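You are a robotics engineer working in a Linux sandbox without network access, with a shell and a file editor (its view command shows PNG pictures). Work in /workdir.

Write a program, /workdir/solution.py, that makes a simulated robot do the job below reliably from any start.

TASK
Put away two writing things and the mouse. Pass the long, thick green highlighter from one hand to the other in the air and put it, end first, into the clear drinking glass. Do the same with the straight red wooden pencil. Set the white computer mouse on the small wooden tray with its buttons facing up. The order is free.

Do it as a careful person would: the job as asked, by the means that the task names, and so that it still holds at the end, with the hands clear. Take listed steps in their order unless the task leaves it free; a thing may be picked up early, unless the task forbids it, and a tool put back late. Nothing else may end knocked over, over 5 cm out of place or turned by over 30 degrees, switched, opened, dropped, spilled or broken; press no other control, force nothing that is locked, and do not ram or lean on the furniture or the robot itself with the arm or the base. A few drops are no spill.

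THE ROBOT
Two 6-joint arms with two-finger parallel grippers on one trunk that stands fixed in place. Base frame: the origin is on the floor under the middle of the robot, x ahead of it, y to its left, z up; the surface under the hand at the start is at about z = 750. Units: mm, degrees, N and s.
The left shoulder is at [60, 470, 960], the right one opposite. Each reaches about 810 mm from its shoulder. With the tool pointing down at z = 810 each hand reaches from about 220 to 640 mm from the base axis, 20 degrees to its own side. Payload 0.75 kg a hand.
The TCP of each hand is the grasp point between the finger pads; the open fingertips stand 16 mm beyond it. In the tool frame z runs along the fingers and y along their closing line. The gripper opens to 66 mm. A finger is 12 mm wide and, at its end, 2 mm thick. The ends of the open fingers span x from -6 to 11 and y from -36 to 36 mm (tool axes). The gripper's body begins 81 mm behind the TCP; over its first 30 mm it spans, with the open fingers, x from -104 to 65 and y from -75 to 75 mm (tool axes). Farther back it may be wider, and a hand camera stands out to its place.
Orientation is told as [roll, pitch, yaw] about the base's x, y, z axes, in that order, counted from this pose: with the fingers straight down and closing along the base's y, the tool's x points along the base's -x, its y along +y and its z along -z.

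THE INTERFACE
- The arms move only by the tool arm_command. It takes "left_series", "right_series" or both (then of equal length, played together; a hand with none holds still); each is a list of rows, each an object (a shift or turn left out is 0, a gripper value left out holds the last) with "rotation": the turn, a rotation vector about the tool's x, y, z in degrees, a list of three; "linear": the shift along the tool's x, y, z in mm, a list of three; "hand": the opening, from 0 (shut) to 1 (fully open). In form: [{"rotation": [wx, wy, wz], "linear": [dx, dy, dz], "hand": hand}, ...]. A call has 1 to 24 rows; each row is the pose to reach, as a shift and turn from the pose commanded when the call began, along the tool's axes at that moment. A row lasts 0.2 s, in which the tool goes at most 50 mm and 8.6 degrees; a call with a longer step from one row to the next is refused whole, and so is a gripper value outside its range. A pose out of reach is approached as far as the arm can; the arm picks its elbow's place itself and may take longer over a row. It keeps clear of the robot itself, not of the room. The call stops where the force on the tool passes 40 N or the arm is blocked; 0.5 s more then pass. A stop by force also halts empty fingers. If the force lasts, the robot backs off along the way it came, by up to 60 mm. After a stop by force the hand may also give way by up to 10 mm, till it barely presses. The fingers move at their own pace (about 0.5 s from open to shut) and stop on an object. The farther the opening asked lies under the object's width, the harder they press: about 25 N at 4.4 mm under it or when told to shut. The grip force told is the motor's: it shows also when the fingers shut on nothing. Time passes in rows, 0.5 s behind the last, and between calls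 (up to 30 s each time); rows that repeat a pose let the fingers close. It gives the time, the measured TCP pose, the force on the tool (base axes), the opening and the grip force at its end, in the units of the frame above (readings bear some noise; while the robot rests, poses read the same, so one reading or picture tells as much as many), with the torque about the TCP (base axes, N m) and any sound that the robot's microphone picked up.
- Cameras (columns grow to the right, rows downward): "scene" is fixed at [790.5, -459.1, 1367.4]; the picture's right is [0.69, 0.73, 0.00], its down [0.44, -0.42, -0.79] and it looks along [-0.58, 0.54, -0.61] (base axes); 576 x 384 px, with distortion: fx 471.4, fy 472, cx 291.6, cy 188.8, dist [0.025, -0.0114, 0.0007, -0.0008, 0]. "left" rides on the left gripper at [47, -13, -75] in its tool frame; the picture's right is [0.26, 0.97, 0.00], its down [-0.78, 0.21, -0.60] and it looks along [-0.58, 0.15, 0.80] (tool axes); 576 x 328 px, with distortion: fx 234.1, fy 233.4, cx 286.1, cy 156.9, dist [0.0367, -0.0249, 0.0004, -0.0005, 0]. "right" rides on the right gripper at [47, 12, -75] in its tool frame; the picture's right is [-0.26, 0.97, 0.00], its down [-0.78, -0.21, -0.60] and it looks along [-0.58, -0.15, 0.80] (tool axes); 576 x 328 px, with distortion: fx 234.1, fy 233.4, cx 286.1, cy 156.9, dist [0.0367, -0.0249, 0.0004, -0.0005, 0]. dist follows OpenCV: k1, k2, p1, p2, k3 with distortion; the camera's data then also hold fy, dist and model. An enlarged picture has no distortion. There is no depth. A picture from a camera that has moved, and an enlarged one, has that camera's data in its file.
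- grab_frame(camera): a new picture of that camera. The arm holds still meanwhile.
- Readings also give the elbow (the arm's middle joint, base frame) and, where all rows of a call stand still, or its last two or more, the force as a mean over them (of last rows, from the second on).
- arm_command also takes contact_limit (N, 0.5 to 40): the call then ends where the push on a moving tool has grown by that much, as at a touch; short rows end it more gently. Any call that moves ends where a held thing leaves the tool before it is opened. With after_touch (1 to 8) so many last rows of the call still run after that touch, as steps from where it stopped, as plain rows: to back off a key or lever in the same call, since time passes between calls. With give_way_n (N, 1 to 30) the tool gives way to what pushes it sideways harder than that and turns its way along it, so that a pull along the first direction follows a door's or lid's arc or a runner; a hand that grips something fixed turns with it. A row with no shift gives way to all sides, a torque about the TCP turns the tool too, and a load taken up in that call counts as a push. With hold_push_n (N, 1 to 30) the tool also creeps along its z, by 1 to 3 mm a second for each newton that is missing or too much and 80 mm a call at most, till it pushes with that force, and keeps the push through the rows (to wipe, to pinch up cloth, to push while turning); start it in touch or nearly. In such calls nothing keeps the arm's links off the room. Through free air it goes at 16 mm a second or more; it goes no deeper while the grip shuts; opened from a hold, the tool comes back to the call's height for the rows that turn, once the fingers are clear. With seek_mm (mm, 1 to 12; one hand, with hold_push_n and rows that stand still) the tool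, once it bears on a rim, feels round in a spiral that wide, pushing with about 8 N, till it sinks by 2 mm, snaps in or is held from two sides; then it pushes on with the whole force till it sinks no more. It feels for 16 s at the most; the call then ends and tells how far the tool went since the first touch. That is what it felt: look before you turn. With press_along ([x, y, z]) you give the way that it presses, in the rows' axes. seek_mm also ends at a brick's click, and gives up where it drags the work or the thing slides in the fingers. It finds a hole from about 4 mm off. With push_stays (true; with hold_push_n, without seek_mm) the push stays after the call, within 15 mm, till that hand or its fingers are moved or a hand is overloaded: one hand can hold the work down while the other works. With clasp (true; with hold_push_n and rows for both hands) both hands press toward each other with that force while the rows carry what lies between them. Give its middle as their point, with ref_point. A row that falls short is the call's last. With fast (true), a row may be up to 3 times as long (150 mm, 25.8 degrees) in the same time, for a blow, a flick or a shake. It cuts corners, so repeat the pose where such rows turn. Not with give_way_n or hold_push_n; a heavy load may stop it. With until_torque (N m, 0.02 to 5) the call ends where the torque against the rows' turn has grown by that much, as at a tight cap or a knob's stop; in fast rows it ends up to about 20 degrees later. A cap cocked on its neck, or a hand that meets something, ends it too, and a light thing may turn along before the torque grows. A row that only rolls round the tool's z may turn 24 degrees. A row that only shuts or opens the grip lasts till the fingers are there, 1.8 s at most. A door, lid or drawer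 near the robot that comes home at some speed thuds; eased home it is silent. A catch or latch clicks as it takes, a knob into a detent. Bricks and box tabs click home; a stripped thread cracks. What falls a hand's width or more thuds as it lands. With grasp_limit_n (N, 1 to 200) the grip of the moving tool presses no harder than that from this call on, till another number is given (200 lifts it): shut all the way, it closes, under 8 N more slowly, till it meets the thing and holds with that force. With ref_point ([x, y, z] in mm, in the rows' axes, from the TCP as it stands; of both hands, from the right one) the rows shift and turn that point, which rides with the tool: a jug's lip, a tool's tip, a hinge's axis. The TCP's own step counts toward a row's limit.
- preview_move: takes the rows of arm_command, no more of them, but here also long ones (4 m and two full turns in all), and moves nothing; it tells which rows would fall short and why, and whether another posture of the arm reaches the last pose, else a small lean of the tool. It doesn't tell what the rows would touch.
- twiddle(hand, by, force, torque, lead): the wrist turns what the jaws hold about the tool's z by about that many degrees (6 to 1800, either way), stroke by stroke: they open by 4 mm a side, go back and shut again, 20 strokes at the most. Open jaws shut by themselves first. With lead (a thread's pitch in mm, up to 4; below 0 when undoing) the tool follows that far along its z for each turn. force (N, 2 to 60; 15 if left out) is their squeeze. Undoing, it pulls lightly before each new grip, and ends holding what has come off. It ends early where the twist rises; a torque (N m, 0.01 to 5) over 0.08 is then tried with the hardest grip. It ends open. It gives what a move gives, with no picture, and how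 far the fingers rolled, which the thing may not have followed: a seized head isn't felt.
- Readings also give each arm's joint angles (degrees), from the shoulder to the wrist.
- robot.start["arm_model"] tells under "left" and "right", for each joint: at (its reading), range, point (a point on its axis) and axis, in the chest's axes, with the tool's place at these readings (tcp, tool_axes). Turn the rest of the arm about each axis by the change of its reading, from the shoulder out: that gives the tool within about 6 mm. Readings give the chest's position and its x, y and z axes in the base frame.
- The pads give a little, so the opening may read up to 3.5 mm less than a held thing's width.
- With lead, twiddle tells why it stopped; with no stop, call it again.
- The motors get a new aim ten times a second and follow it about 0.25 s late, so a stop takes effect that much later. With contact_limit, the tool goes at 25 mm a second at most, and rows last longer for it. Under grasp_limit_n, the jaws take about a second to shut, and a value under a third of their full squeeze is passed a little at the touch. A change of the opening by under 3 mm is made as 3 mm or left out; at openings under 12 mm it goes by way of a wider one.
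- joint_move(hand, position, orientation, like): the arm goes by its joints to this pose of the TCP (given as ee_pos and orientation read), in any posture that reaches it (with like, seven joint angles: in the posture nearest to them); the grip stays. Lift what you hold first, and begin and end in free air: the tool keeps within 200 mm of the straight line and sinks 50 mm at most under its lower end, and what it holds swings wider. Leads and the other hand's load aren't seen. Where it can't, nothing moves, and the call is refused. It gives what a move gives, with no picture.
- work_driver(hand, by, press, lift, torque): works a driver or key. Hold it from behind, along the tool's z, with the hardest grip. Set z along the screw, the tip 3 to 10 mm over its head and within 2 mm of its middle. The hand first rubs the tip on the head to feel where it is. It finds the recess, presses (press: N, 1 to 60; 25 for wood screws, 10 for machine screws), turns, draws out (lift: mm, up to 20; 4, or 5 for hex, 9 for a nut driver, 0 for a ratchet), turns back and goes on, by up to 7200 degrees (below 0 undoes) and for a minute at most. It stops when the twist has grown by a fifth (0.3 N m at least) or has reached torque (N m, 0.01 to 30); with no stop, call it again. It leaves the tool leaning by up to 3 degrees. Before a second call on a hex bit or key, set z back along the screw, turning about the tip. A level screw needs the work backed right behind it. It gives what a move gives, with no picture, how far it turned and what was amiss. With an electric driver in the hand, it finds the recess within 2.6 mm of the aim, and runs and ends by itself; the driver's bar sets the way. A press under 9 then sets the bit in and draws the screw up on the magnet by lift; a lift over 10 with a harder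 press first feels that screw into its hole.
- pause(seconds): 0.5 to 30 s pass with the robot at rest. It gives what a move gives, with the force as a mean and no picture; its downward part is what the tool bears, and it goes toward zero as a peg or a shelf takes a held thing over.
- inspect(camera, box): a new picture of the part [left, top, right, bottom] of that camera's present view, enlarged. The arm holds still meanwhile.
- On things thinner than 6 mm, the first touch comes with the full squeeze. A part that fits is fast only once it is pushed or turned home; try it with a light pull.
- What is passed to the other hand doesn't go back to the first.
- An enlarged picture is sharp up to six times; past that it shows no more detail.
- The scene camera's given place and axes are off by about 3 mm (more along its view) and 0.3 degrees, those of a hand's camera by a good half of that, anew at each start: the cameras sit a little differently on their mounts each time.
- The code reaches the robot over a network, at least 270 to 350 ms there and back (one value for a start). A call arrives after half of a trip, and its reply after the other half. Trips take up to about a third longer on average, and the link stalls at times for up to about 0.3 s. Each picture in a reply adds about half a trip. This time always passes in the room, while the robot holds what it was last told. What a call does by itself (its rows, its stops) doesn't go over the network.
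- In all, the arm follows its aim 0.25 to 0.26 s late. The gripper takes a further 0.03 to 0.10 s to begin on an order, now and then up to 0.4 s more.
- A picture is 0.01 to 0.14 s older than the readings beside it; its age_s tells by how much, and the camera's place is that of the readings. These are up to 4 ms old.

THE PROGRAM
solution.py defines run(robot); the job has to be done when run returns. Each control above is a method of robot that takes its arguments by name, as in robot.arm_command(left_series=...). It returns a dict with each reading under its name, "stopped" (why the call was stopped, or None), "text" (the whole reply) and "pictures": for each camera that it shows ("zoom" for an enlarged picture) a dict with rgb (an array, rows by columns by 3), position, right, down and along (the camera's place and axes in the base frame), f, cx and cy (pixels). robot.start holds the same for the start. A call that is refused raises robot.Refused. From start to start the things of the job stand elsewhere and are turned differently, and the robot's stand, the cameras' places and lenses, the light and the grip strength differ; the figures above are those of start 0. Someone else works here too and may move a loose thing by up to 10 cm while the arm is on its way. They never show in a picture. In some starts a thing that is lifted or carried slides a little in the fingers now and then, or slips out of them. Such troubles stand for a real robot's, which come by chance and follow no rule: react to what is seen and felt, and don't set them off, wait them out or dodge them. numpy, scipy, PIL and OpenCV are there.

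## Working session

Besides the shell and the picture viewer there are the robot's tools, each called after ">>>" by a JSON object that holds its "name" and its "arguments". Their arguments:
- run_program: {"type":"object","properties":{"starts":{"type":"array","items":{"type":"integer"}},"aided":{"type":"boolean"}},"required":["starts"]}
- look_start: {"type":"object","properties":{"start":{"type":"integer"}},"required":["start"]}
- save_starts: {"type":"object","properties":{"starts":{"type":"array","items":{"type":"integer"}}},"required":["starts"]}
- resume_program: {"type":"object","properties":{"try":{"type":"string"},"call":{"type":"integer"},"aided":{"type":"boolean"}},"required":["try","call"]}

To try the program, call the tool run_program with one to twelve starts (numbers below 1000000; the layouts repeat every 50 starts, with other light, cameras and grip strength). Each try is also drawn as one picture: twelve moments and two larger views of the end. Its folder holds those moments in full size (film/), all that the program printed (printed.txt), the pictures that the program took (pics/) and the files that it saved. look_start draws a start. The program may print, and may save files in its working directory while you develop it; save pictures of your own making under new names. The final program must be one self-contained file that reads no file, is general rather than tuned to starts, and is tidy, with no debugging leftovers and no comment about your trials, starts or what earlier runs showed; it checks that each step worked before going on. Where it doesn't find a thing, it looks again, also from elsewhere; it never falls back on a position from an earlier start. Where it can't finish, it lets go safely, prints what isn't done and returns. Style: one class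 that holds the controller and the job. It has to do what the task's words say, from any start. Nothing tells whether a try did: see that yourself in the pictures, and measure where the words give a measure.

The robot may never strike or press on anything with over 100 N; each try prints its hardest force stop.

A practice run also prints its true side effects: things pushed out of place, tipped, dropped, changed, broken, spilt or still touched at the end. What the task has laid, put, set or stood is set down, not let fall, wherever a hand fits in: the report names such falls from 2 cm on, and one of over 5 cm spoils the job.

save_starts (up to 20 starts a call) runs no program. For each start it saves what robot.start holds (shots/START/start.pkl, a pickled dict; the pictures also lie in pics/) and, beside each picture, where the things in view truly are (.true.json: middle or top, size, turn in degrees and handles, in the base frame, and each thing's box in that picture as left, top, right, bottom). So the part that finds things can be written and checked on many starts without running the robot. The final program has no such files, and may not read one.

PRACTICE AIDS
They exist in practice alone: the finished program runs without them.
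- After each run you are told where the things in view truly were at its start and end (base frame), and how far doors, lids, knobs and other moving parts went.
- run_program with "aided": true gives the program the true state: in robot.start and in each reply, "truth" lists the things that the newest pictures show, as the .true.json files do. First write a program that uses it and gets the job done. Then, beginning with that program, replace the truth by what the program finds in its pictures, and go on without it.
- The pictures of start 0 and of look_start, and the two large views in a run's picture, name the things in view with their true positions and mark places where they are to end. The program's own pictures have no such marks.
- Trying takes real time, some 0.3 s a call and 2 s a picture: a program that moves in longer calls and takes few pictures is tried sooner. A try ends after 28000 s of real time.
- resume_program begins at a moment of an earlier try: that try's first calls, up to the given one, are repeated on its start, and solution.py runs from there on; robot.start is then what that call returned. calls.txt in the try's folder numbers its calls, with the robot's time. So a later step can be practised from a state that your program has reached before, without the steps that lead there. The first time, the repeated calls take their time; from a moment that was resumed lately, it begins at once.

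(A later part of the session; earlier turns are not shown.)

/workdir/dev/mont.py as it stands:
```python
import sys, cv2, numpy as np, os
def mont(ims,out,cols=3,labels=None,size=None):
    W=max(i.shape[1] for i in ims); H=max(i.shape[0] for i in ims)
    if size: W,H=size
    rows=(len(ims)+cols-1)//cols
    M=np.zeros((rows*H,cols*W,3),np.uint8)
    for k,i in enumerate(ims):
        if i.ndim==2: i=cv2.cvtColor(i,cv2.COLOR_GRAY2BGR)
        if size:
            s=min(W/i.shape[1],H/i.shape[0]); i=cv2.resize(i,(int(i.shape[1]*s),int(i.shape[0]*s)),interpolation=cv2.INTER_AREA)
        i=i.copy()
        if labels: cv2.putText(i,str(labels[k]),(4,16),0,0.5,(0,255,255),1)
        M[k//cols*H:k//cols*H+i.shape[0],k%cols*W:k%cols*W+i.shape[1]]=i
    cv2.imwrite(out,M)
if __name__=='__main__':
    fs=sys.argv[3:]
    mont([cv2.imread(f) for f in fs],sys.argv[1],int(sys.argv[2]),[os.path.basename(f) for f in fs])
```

```bash
cd /workdir; ls; ls runs | tail -20; wc -l src/*.py; head -60 runs/034_start425/dbg.txt
```

```text
__pycache__
build.sh
cases
dev
pics
runs
shots
solution.py
src
start0
033_start401
033_start402
033_start403
033_start409
033_start413
033_start416
033_start418
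033_start422
033_start424
033_start426
033_start427
033_start428
034_start210
034_start404
034_start407
034_start411
034_start413
034_start415
034_start419
034_start425
  101 src/a_geometry.py
  140 src/b_shapes.py
  173 src/c_pictures.py
  285 src/d_body.py
  285 src/e_moving.py
  184 src/f_seeing.py
  423 src/g_job.py
 1591 total
[4 4s]   adopt highlighter scene False  [ 572.  -278.   758.5] sup 0.26 
[5 4s]   adopt highlighter scene False  [ 622.  -286.   758.5] sup 0.24 
[6 4s]   adopt highlighter scene False  [ 580.  -328.   758.5] sup 0.36 
[7 4s]   adopt highlighter scene False  [ 614.  -238.   758.5] sup 0.25 
[8 4s]   adopt pencil scene False  [356. 228. 754.] sup 0.00 
[9 4s]   adopt pencil scene False  [ 362. -284.  754.] sup 0.32 
[10 4s]   adopt pencil scene False  [314. 204. 754.] sup 0.00 
[11 4s]   adopt pencil scene False  [536. 238. 754.] sup 0.50 
[12 4s]   adopt mouse scene False  [406.  -2. 750.] sup 0.00 
[13 4s]   adopt mouse scene False  [ 514. -138.  750.] sup 0.25 
[14 4s]   adopt mouse scene False  [574. 262. 750.] sup 0.33 
[15 4s]   adopt mouse scene False  [576.  20. 750.] sup 0.43 
[16 4s]   adopt mouse scene False  [568. 260. 750.] sup 0.31 
[17 4s]   adopt mouse scene False  [578. 458. 750.] sup 0.48 
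[18 4s]   adopt mouse scene False  [276. 450. 750.] sup 0.00 
[19 4s]   adopt mouse scene False  [722. 360. 750.] sup 0.55 
[20 4s]   adopt tray scene True  [ 334. -312.  750.] sup 1.00 (array([ 334.8, -311.6,  750. ]), [-0.76, 0.65, 0.0])
[21 4s]   adopt glass scene False  [ 484. -134.  750.] sup 1.00 
[22 4s]   adopt glass scene False  [ 418. -102.  750.] sup 0.00 
[23 4s]   adopt glass scene False  [730. -14. 750.] sup 0.52 
[24 4s]   adopt glass scene False  [ 232. -134.  750.] sup 0.00 
[26 27s] travel left [ 245.5  -21.  1004.3] miss [-1.6  0.3 -1. ] [0.4 0.2 0.3] q [69 28 62  1 81 -2] w 65.9 F [-7.4, 20.8, -6.9] cpu 0.1
[27 27s]   see left sur 9 left 0.84 tray 1.00[ -7.6 -14.    9.9]
[28 33s] travel left [224.9 -80.4 946.1] miss [-0.5 -1.4 -0.6] [-0.2 -0.1 -0. ] q [ 82  42  53 -23  76 -47] w 65.9 F [-2.5, 22.5, -1.4] cpu 0.0
[29 33s]   see left sur 2 left 0.76 tray 1.00[ 0.  -0.4  6.8]
[30 38s] travel left [318.6 -63.8 934.2] miss [-0.2 -0.4  1.3] [-0.1 -0.   0.2] q [ 61  39  61  10  61 -71] w 65.9 F [13.7, -25.3, 1.3] cpu 0.0
[31 38s]   see left sur 5 left 0.68 tray 0.81[-3.1 -1.9 -3.9]
[33 45s] travel left [261.7 -45.7 922.7] miss [ 0.7 -0.6 -1.4] [-0.2  0.1 -0.1] q [67 50 40  5 93 12] w 65.9 F [-11.7, 28.3, -4.9] cpu 0.0
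[34 45s]   see left sur 1 left 0.69 tray 0.97[-0.6  1.   1.5]
[35 50s] travel left [ 216.4 -129.2  926.9] miss [-0.1  0.1  1.7] [ 0.3 -0.2  0. ] q [ 79  43  55 -11  60  69] w 65.9 F [5.5, -27.0, -0.1] cpu 0.0
[36 50s]   see left sur 5 left 0.91 tray 1.00[-2.1  1.5 -0.9]
[37 54s] travel left [283.9 -92.5 929.4] miss [ 0.5  0.1 -1.2] [-0.2  0.   0.1] q [62 47 47 19 74 60] w 65.9 F [-7.3, 11.4, -0.1] cpu 0.0
[38 54s]   see left sur 1 left 0.91 tray 1.00[-0.4  0.7  0.8]
[40 62s] travel left [ 300.3  470.  1080.1] miss [-0.8  0.9  1.9] [-0.1 -0.3  0.3] q [  0 -21 108  -1  93  -5] w 65.9 F [-9.6, -1.2, -10.3] cpu 0.1
[41 66s] travel right [ 299.9 -350.2 1020.2] miss [-0.2 -1.3 -0.4] [ 0.2 -0.1 -0.2] q [ 27 -15 114   0  84  -3] w 65.9 F [-0.4, -1.4, 6.1] cpu 0.0
[42 66s]   see right sur 2 righ 1.00 tray 1.00[  5.5 -17.8   4.7]
[43 70s] travel right [ 315.8 -304.7  954. ] miss [-0.3  0.5  0.3] [ 0.3 -0.  -0.2] q [ 44  -4 118 -20  71 -37] w 65.9 F [0.6, -0.9, 7.1] cpu 0.0
[44 70s]   see right sur 2 righ 0.86 tray 1.00[-3.  -3.8 -2.5]
[45 76s] travel right [ 291.8 -417.4  934.1] miss [-0.4 -0.1 -1.4] [-0.3 -0.   0.1] q [  0 -27 144  19  52 -93] w 65.9 F [12.4, 1.9, 0.3] cpu 0.0
[46 76s]   see right sur 1 righ 0.84 tray 1.00[-0.1 -0.2  0.4]
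[48 84s] travel right [ 355.4 -327.   924.1] miss [1.9 0.6 2.1] [ 0.1 -0.5 -0. ] q [ 25  11 105   1  81  15] w 65.9 F [-12.8, -6.0, -1.6] cpu 0.1
[49 84s]   see right sur 0 righ 1.00 tray 1.00[ 0.6 -0.1 -0.9]
[51 92s] travel right [ 213.8 -325.1  926.6] miss [-0.8 -0.7 -1.3] [ 0.2  0.1 -0. ] q [ 60 -35 151 -25  49 106] w 65.9 F [7.7, 9.3, 1.2] cpu 0.1
[52 92s]   see right sur 1 righ 0.89 tray 1.00[-0.3 -0.3  1.2]
[54 98s] travel right [ 283.7 -372.7  929.1] miss [-0.1 -0.3 -0.5] [-0.1 -0.2 -0.1] q [  7 -21 141  25  56  41] w 65.9 F [-0.2, 1.7, 5.6] cpu 0.0
[55 98s]   see right sur 1 righ 0.76 tray 1.00[ 0.9 -0.6  0.7]
[56 104s] travel right [ 300.1 -470.  1080.1] miss [-0.6 -1.8  2.5] [ 0.2 -0.4  0.1] q [  1 -22 108  -3  95   3] w 65.9 F [-9.3, 0.4, -8.2] cpu 0.0
[58 104s]   adopt highlighter scene False  [ 578.  -282.   758.5] sup 0.25 
[59 104s]   adopt highlighter scene False  [ 628.  -290.   758.5] sup 0.24 
[60 104s]   adopt highlighter scene False  [ 586.  -330.   758.5] sup 0.36 
[61 104s]   adopt highlighter scene False  [ 620.  -242.   758.5] sup 0.26 
[63 104s]   adopt highlighter scene False  [ 578.  -282.   758.5] sup 0.25 
[64 104s]   adopt highlighter scene False  [ 626.  -274.   758.5] sup 0.31 
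[65 104s]   adopt highlighter scene False  [ 586.  -330.   758.5] sup 0.36 
[66 104s]   adopt highlighter scene False  [704.  -46.  758.5] sup 0.45 
[69 118s] travel left [367.9  60.1 996.2] miss [-1.  -0.8 -0.8] [ 0.1 -0.1  0.1] q [54 32 58 -1 88 -6] w 65.9 F [-13.8, 18.5, -7.4] cpu 0.1
[70 118s]   adopt highlighter left True  [448.  106.  758.5] sup 1.00 (array([447.1, 105.6, 758.5]), [-0.96, -0.26, -0.0])
[71 124s] travel left [356.  131.  951.9] miss [0.4 0.5 0.3] [-0.1 -0.1  0.2] q [ 54  15  94 -13  61  45] w 65.9 F [11.3, -16.4, 1.2] cpu 0.0
[72 124s]   see left sur 2 high 1.00[ 0.6  2.7 -0.3]
[72 124s] DONE find ['highlighter'] cpu 3
```

```bash
cd /workdir; ls runs/034_start425/pics | head -8; ls runs/034_start425 | head -40; cat src/f_seeing.py; cat src/c_pictures.py
```

```text
000_left.json
000_left.png
000_right.json
000_right.png
000_scene.json
000_scene.png
003_scene.json
003_scene.png
calls.txt
dbg.txt
film
film.png
fit_004.jpg
fit_005.jpg
fit_006.jpg
fit_007.jpg
fit_008.jpg
fit_009.jpg
fit_010.jpg
fit_011.jpg
fit_012.jpg
fit_013.jpg
fit_014.jpg
fit_015.jpg
fit_016.jpg
fit_017.jpg
fit_018.jpg
fit_019.jpg
fit_020.jpg
fit_021.jpg
fit_022.jpg
fit_023.jpg
fit_024.jpg
fit_027.jpg
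fit_029.jpg
fit_031.jpg
fit_034.jpg
fit_036.jpg
fit_038.jpg
fit_042.jpg
fit_044.jpg
fit_046.jpg
fit_049.jpg
fit_052.jpg
fit_055.jpg
fit_058.jpg
fit_059.jpg
fit_060.jpg
    # ------------------------------------------------------------ seeing

    def picture(self, camera, box=None):
        if box is None:
            view = develop(self.robot.grab_frame(camera=camera)["pictures"][camera])
        else:
            view = develop(self.robot.inspect(camera=camera, box=box)["pictures"]["zoom"])
        view.camera = camera
        if camera in HANDS:
            self.note_pose(camera, view.pose @ inv(self.arms[camera].mount), self.arms[camera].q)
        return view

    def close_up(self, point, radius=110):
        """An enlarged picture of the scene round a point; the whole scene where the point lies outside it."""
        seen = place(inv(self.overview.pose), point)
        middle, half = pixels(self.overview, seen), radius * self.overview.focal / max(seen[2], 100)
        box = np.clip([middle - half, middle + half], 0, self.overview.size - 1).astype(int)
        return self.picture("scene", box.ravel().tolist() if (box[1] - box[0]).min() > 20 else None)

    def view_of(self, camera, name):
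        if camera in HANDS:
            return self.picture(camera)
        return self.close_up(self.spot(name) + [0, 0, 50 * (name == "glass")])

    def sighted(self, view, name, points):
        """Where these points of a thing lie in the picture, and which of them show there, but for its contents."""
        camera, points = self.locate_camera(view, self.mean)[0], place(self.pose(name), points)
        where = pixels(view, place(inv(camera), points))
        inside = (np.abs(where - view.size / 2) < view.size / 2).all(1)
        screens = [each for each in OPAQUE if HOMES[each] != name]
        return where, inside & ~self.hidden(view.camera, camera[:3, 3], name, points, screens)

    def in_sight(self, view, name):
        """The share of a thing that lies in the picture and is not hidden."""
        return self.sighted(view, name, GLASS_RIM if name == "glass" else THINGS[name].cloud)[1].mean()

    def red_throughout(self, view):
        """Whether red shows all along what is taken for the pencil, which tells it from a bent red lead."""
        where, shows = self.sighted(view, "pencil", block((-82, -55, -35, -15, 5, 25, 45, 65), [0], [0]))
        return (sample(view.shades["red"], where[None])[0][shows] > 0.12).all()

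    def white_on_top(self, view):
        """Whether what is taken for the mouse is white, which tells it from the empty tray."""
        where, shows = self.sighted(view, "mouse", mouse_top(oval(80, 34, 2.8, 16)))
        return sample(view.shades["white"], where[None])[0] @ shows > 0.7 * shows.sum()

    def adopt(self, view, name, guesses, spread, least_sight=0.7):
        """Tries each guessed pose of a loose thing, and keeps the best if the picture agrees."""
        before = self.remember()
        best, highest = None, 0
        for guess in guesses:
            self.lay(name, guess, spread)
            fit = self.match(view, [name])
            if fit.support.get(name, 0) > 0.72 and fit.score > highest and self.in_sight(view, name) > least_sight:
                best, highest = (fit, guess), fit.score
        if best is not None:
            self.lay(name, best[1], spread)
            self.mean, self.cov = best[0].mean, best[0].cov
            if name != "mouse" or self.white_on_top(view):
                return True
        self.restore(before)
        return False

    def search(self, view, name):
        """Looks for a thing anywhere on the table in this picture."""
        for guess in patches(view, self.locate_camera(view, self.mean)[0], THINGS[name]):
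            if view.camera in HANDS and norm(guess[:3, 3] - view.pose[:3, 3]) > HAND_SIGHT:
                continue
            near = self.close_up(guess[:3, 3] + [0, 0, THINGS[name].patch[1]]) if view.camera == "scene" else view
            turns = (0,) if name in ("glass", "tray") else (0, 180)
            guess, spread = self.resting(name, guess)
            if self.adopt(near, name, [guess @ frame(axes=turn(0, 0, angle)) for angle in turns], spread):
                return True
        return False

    def viewpoint(self, hand, target, azimuth, elevation, distance, spin=0):
        """A tool pose whose camera sees the target just beyond the fingertips, looking down along the azimuth."""
        sight = np.array([-0.3, 0, 0.954])
        axes = turn(0, 0, azimuth) @ turn(0, elevation - 72.5, 0) @ DOWN @ turn(*sight * spin)
        return frame(target - axes @ (self.arms[hand].mount[:3, 3] + sight * distance), axes)

    def survey(self, hand, target, aside=0, elevation=70, distance=300, spin=0):
        """Takes a picture of a place on the table with a hand's camera, from as near this angle as the arm gets."""
        obstacles, outward = self.obstacles(hand), target - self.arms[hand].shoulder
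        options = []
        for back, lower, further in itertools.product(range(0, 300, 50), (0, 12), (0, 60)):
            pose = self.viewpoint(hand, target - back * direction(heading(outward)), heading(outward) + aside,
                                  elevation - lower, distance + further, spin)
            options.append((back / 40 + lower / 8 + further / 40, raised(pose, max(0, TABLE + 150 - pose[2, 3]))))
        pose, _ = self.cheapest(options, lambda pose: self.cost(hand, pose, obstacles, least_gap=30))
        if pose is not None:
            self.travel(hand, pose)
        return self.picture(hand)

    def watch(self, hand, target, name, points):
        """Points a free hand's camera at the target, from where it sees these points past the other hand."""
        obstacles = self.obstacles(hand)
        self.open_wide(hand)
        options = []
        for aside, elevation, distance in itertools.product((0, -25, 25, -50, 50), (60, 47, 36), (230, 300, 400)):
            pose = self.viewpoint(hand, target, heading(target - self.arms[hand].shoulder) + aside, elevation, distance)
            covered = self.hidden(hand, place(pose, self.arms[hand].mount[:3, 3]), name, points).mean()
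            options.append((10 * covered + distance / 100 + abs(elevation - 50) / 15 + abs(aside) / 60, pose))
        pose, _ = self.cheapest(options, lambda pose: self.cost(hand, pose, obstacles, least_gap=45))
        if pose is not None:
            self.travel(hand, pose)

    def still_there(self, view, name):
        """Whether the picture shows a loose thing where it was last seen."""
        if name not in self.anchors:
            return False
        self.loosen(name, NUDGED)
        return name in self.absorb(view, self.anchors) and self.in_sight(view, name) > 0.55

    def found_in_scene(self, name):
        if name in self.anchors and self.still_there(self.view_of("scene", name), name):
            return True
        return self.search(self.picture("scene"), name)

    def found_by_hand(self, name, target):
        """Looks at a place from the nearest free hand. What turns up anew has to show from another side as well."""
        hand = min(HANDS, key=lambda hand: (bool(self.load(hand)), norm(self.arms[hand].shoulder - target)))
        if not self.load(other(hand)):
            self.park(other(hand))
        self.open_wide(hand)
        view = self.survey(hand, target, distance=340)
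        if self.still_there(view, name):
            return True
        last = self.pose(name) if name in self.anchors else None
        if not self.search(view, name):
            return False
        views = (self.survey(hand, self.spot(name), aside, 58) for aside in (35, -35))
        if (name != "pencil" or self.red_throughout(view)) and any(self.still_there(each, name) for each in views):
            return True
        self.anchors.pop(name) if last is None else self.lay(name, last)
        return False

    def find(self, name):
        """Makes sure where a loose thing is: where it was last seen, anywhere in the scene, or from the hands."""
        if self.found_in_scene(name):
            return
        last = self.spot(name) if name in self.anchors else np.array([self.inland, 0, TABLE])
        for hand in sorted(HANDS, key=lambda hand: bool(self.load(hand))):
            self.make_room(hand, last)
        if self.found_in_scene(name):
            return
        scene = self.picture("scene")
        likely = [guess[:3, 3] for guess in patches(scene, self.locate_camera(scene, self.mean)[0], THINGS[name])]
        grid = block((self.inland + 70, self.inland - 70), range(-320, 321, 160), [TABLE])
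        places = [last, *likely[:2], *sorted(grid, key=lambda each: norm(each - last))]
        places += [each + (70, 80, 0) for each in places]
        if self.losses[name] >= SEARCHES or not any(self.found_by_hand(name, target) for target in places):
            self.losses[name] += 1
            self.anchors.pop(name, None)
            raise RuntimeError(f"the {name} is nowhere to be seen")

    def calibrate(self, hand):
        """Finds an arm's offsets by looking at the things from all sides. Begins anew where the views don't agree."""
        shoulder, before = self.arms[hand].shoulder, self.remember()
        nearest = sorted((self.spot(name) for name in self.anchors), key=lambda spot: norm(spot - shoulder))
        side = np.sign(shoulder[1])
        target = np.mean(nearest[:3] or [[self.inland, 150 * side, TABLE]], 0)
        for first in range(3):
            self.restore(before)
            sightings = 0
            for aside, elevation, distance, spin in np.roll(CALIBRATION_VIEWS, -first, 0):
                view = self.survey(hand, target, aside * side, elevation, distance, spin * side)
                sightings += len(set(self.absorb(view, [*self.anchors, hand], searches=5)) - {hand})
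            if sightings >= 2 * len(self.anchors):
                break
        self.park(hand)

    def prepare(self):
        """Maps the things with the scene camera, calibrates the arms on them, and makes sure of each thing."""
        for hand in HANDS:
            self.jump(hand, self.posture(hand, self.parking(hand)))
        scene = self.picture("scene")
        for name in THINGS:
            self.search(scene, name)
        for hand in HANDS:
            self.calibrate(hand)
        for name in THINGS:
            self.find(name)

# ---------------------------------------------------------------- pictures

def blurred(image, sigma):
    return cv2.GaussianBlur(image, (0, 0), sigma)


def gradient(image):
    return np.stack(np.gradient(image, axis=(0, 1)), -1)


def develop(picture):
    """Takes the distortion out of a picture and splits it into the shades that the things stand out in."""
    focal = np.array([picture["f"], picture.get("fy", picture["f"])])
    centre = np.array([picture["cx"], picture["cy"]])
    rgb = np.asarray(picture["rgb"], np.float32)
    if picture.get("dist") is not None:
        lens = np.array([[focal[0], 0, centre[0]], [0, focal[1], centre[1]], [0, 0, 1]])
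        grid = cv2.initUndistortRectifyMap(lens, np.array(picture["dist"]), None, lens, rgb.shape[1::-1], cv2.CV_32FC1)
        rgb = cv2.remap(rgb, *grid, cv2.INTER_CUBIC, borderMode=cv2.BORDER_REPLICATE).clip(0)
    rgb = blurred(rgb, 0.7)
    grey = rgb.mean(2)
    rgb /= np.median(rgb[grey >= np.percentile(grey, 70)], 0) + 1
    red, green, blue = rgb.transpose(2, 0, 1)
    grey = rgb.mean(2)
    dark = -np.log(grey + 0.08)
    shades = {
        "green": 3 * (green - np.maximum(red, blue)) / (green + red + 0.3),
        "red": 2 * (red - green) / (red + green + 0.3),
        "brown": 3 * (red - blue) / (red + blue + 0.3),
        "blue": blurred(30 * (blue - (red + green) / 2) / (grey + 0.5), 1).clip(-1, 1.5),
        "white": np.float32((grey > 0.35) & (np.ptp(rgb, axis=2) < 0.2 * grey + 0.03)),
        "dark": dark,
        "light": 2.5 * grey.clip(0, 1.15),
        "thread": 6 * cv2.morphologyEx(dark, cv2.MORPH_TOPHAT, np.ones((7, 7), np.uint8)),
    }
    axes = Rotation.from_matrix(np.c_[picture["right"], picture["down"], picture["along"]]).as_matrix()
    return Record(shades=shades, focal=focal, centre=centre, size=np.array(grey.shape[::-1]),
                  pose=frame(picture["position"], axes))


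def pixels(view, points):
    """Where points that are given in the camera's axes show."""
    return points[..., :2] / np.maximum(points[..., 2:], 5) * view.focal + view.centre


def sample(image, where):
    where = where.astype(np.float32)
    return cv2.remap(image, where[..., 0], where[..., 1], cv2.INTER_LINEAR, borderMode=cv2.BORDER_REPLICATE)


def front_edge(view):
    """The x at which the light top of the table begins."""
    xs, ys = np.arange(160, 360, 4), np.arange(-350, 351, 20)
    where = pixels(view, place(inv(view.pose), block(xs, ys, [TABLE])).reshape(len(xs), len(ys), 3))
    light = np.percentile(sample(view.shades["light"], where), 70, axis=1)
    return xs[np.argmax(light[3:] - light[:-3])] + 6


def trace(view, pose, edge):
    """Points along an edge of a thing at this pose before the camera, and the edge's normals in the picture."""
    points = edge.points
    flat = pixels(view, place(pose, points))
    if edge.kind == "outline":
        order = cv2.convexHull(flat.astype(np.float32), returnPoints=False)[:, 0]
        points, flat = points[np.r_[order, order[0]]], flat[np.r_[order, order[0]]]
    steps = np.diff(flat, axis=0)
    lengths = norm(steps, axis=1) + 1e-9
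    ends = np.r_[0, np.cumsum(lengths)]
    marks = np.arange(0.5, ends[-1], max(1.0, ends[-1] / 1500))
    piece = np.searchsorted(ends, marks) - 1
    points = points[piece] + np.diff(points, axis=0)[piece] * ((marks - ends[piece]) / lengths[piece])[:, None]
    normals = steps[piece, ::-1] * [1, -1] / lengths[piece, None]
    seen = place(pose, points)
    shows = (seen[:, 2] > 25) & (np.abs(pixels(view, seen) - view.size / 2) < view.size / 2 - 5).all(1)
    if edge.kind == "outline":
        shows &= (points[:, 0] > edge.span[0]) & (points[:, 0] < edge.span[1])
    elif edge.core is not None:
        facing = seen - place(pose, edge.core)
        shows &= (facing * seen).sum(1) < -0.42 * norm(facing, axis=1) * norm(seen, axis=1)
    keep = np.flatnonzero(shows)
    keep = keep[::max(1, round(np.sqrt(len(keep)) / 5))]
    return points[keep], normals[keep]


def edge_evidence(view, edge, where, normals, reach, blur, scale):
    """From 0 to 1: how much the picture looks like the edge, each half pixel along the normals."""
    offsets = np.arange(-2 * (reach + 12), 2 * (reach + 12) + 1) / 2
    rays = where[:, None] + offsets[:, None] * normals[:, None]
    sideways = normals[:, None, ::-1] * [-1, 1]
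    strength = 0
    for shade in edge.shades:
        profile = sum(sample(view.shades[shade], rays + s * sideways) for s in (-1.2, 0, 1.2)) / 3
        if edge.kind == "line":
            profile = gaussian_filter1d(profile, blur + 0.3 * edge.width * scale)
            flank = int(min(3 + 2 * blur + 1.4 * edge.width * scale, 20))
            peak = profile - np.maximum(np.roll(profile, flank, 1), np.roll(profile, -flank, 1))
            answer = peak * (1 + blur) * (2 + 4 / edge.width)
        else:
            answer = -gaussian_filter1d(profile, 2 * blur, order=1) * (blur + 1) * 7.5
        strength = strength + answer[:, 24:-24].clip(0)
    return strength / (strength + 0.5)


def best_shift(slopes, weights, evidence, start, reach, rng):
    """Searches the whitened state for the step that lays the most edge points on evidence."""
    _, gains, ways = np.linalg.svd(slopes * np.sqrt(weights / weights.sum())[:, None], full_matrices=False)
    count = max(1, np.count_nonzero(gains > 0.05))
    ways, spread = ways[:count], 1 / np.sqrt(1 + (4 * gains[:count] / reach) ** 2)
    effect, known, rows = ways @ slopes.T, ways @ start, np.arange(len(slopes))

    def best(steps):
        column = np.rint(2 * (steps @ effect + reach)).astype(int).clip(0, evidence.shape[1] - 1)
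        return steps[np.argmax(evidence[rows, column] @ weights - 0.5 * ((known + steps) ** 2).sum(1))]

    step = np.zeros(count)
    for size in (1.3, 1, 0.5, 0.25):
        step = best(step + np.vstack([np.zeros(count), rng.normal(size=(800, count)) * spread * size]))
    for way in list(np.diag(spread)) * 2:
        step = best(step + np.linspace(-3, 3, 49)[:, None] * way)
    return step @ ways


def plan_evidence(view, where, shade):
    """How much each of these places looks like a piece of an outline, for 16 ways that the outline may face."""
    ways = [direction(22.5 * k)[:2] for k in range(16)]
    plan = sample(view.shades[shade], where)
    plan = 3 * blurred(plan, 1) if shade == "blue" else 1.5 * blurred((plan - 0.1).clip(0), 0.8)
    plan -= blurred(plan, 5)
    if shade == "thread":
        return np.array([np.tanh(3 * plan)] * len(ways))
    slope = gradient(plan)
    evidence = np.array([np.tanh(-10 * slope @ way) for way in ways])
    if shade == "blue":  # a white thing's tint is faint, so the shadow round its foot counts as well
        curvature = gradient(gradient(blurred(sample(view.shades["dark"], where), 1.5)))
        evidence += [np.tanh(-150 * curvature @ way @ way) for way in ways]
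    return evidence


def outline_scores(evidence, length, width, power):
    """For each inner cell of the plan: the mean evidence along an outline round it at its best turn, and that turn."""
    curve = oval(length, width, power, 20000)
    run = np.r_[0, np.cumsum(norm(np.diff(curve, axis=0), axis=1))]
    picks = np.searchsorted(run, np.linspace(0, run[-1], 49)[:-1] + 1).clip(1)
    points, normals = curve[picks], (curve[picks] - curve[picks - 1])[:, ::-1] * [1, -1]
    rows, columns = np.subtract(evidence.shape[1:], 2 * PLAN_MARGIN)
    yaws = np.arange(0, 180, 180 if length == width else 3 if width < 20 else 6)
    scores = np.zeros((len(yaws), rows, columns), np.float32)
    for score, yaw in zip(scores, yaws):
        spin = turn(0, 0, yaw)[:2, :2].T
        for (i, j), normal in zip(np.rint(points @ spin / PLAN_CELL).astype(int) + PLAN_MARGIN, normals @ spin):
            score += evidence[round(heading(normal) / 22.5) % 16, i:i + rows, j:j + columns]
    return scores.max(0) / len(points), yaws[scores.argmax(0)]


def patches(view, camera, thing):
    """Yields the places on the table, the likeliest first, where the picture has an outline like the thing's."""
    shades, height, *shape = thing.patch
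    xs, ys = np.arange(40, 840, PLAN_CELL), np.arange(-660, 660, PLAN_CELL)
    inner = slice(PLAN_MARGIN, -PLAN_MARGIN)
    seen = place(inv(camera), block(xs, ys, [TABLE + height])).reshape(len(xs), len(ys), 3)
    where = pixels(view, seen)
    inside = (seen[..., 2] > 25) & (np.abs(where - view.size / 2) < view.size / 2).all(2)
    for shade in shades.split():
        score, yaw = outline_scores(np.float32(plan_evidence(view, where, shade) * inside), *shape)
        if "white" in shades:
            score *= 5 * (blurred(sample(view.shades["white"], where) * inside, 6)[inner, inner] - 0.8).clip(0)
        for _ in range(4):
            i, j = np.unravel_index(score.argmax(), score.shape)
            if score[i, j] > 0.15:
                yield frame((xs[inner][i], ys[inner][j], TABLE + thing.lift), turn(0, 0, yaw[i, j]))
            score[max(i - 20, 0):i + 21, max(j - 20, 0):j + 21] = 0
```

```bash
cd /workdir; python dev/mont.py /tmp/m.png 2 runs/034_start425/pics/000_scene.png runs/034_start425/pics/003_scene.png runs/034_start425/fit_021.jpg runs/034_start425/fit_004.jpg
```

```text
(no output)
```

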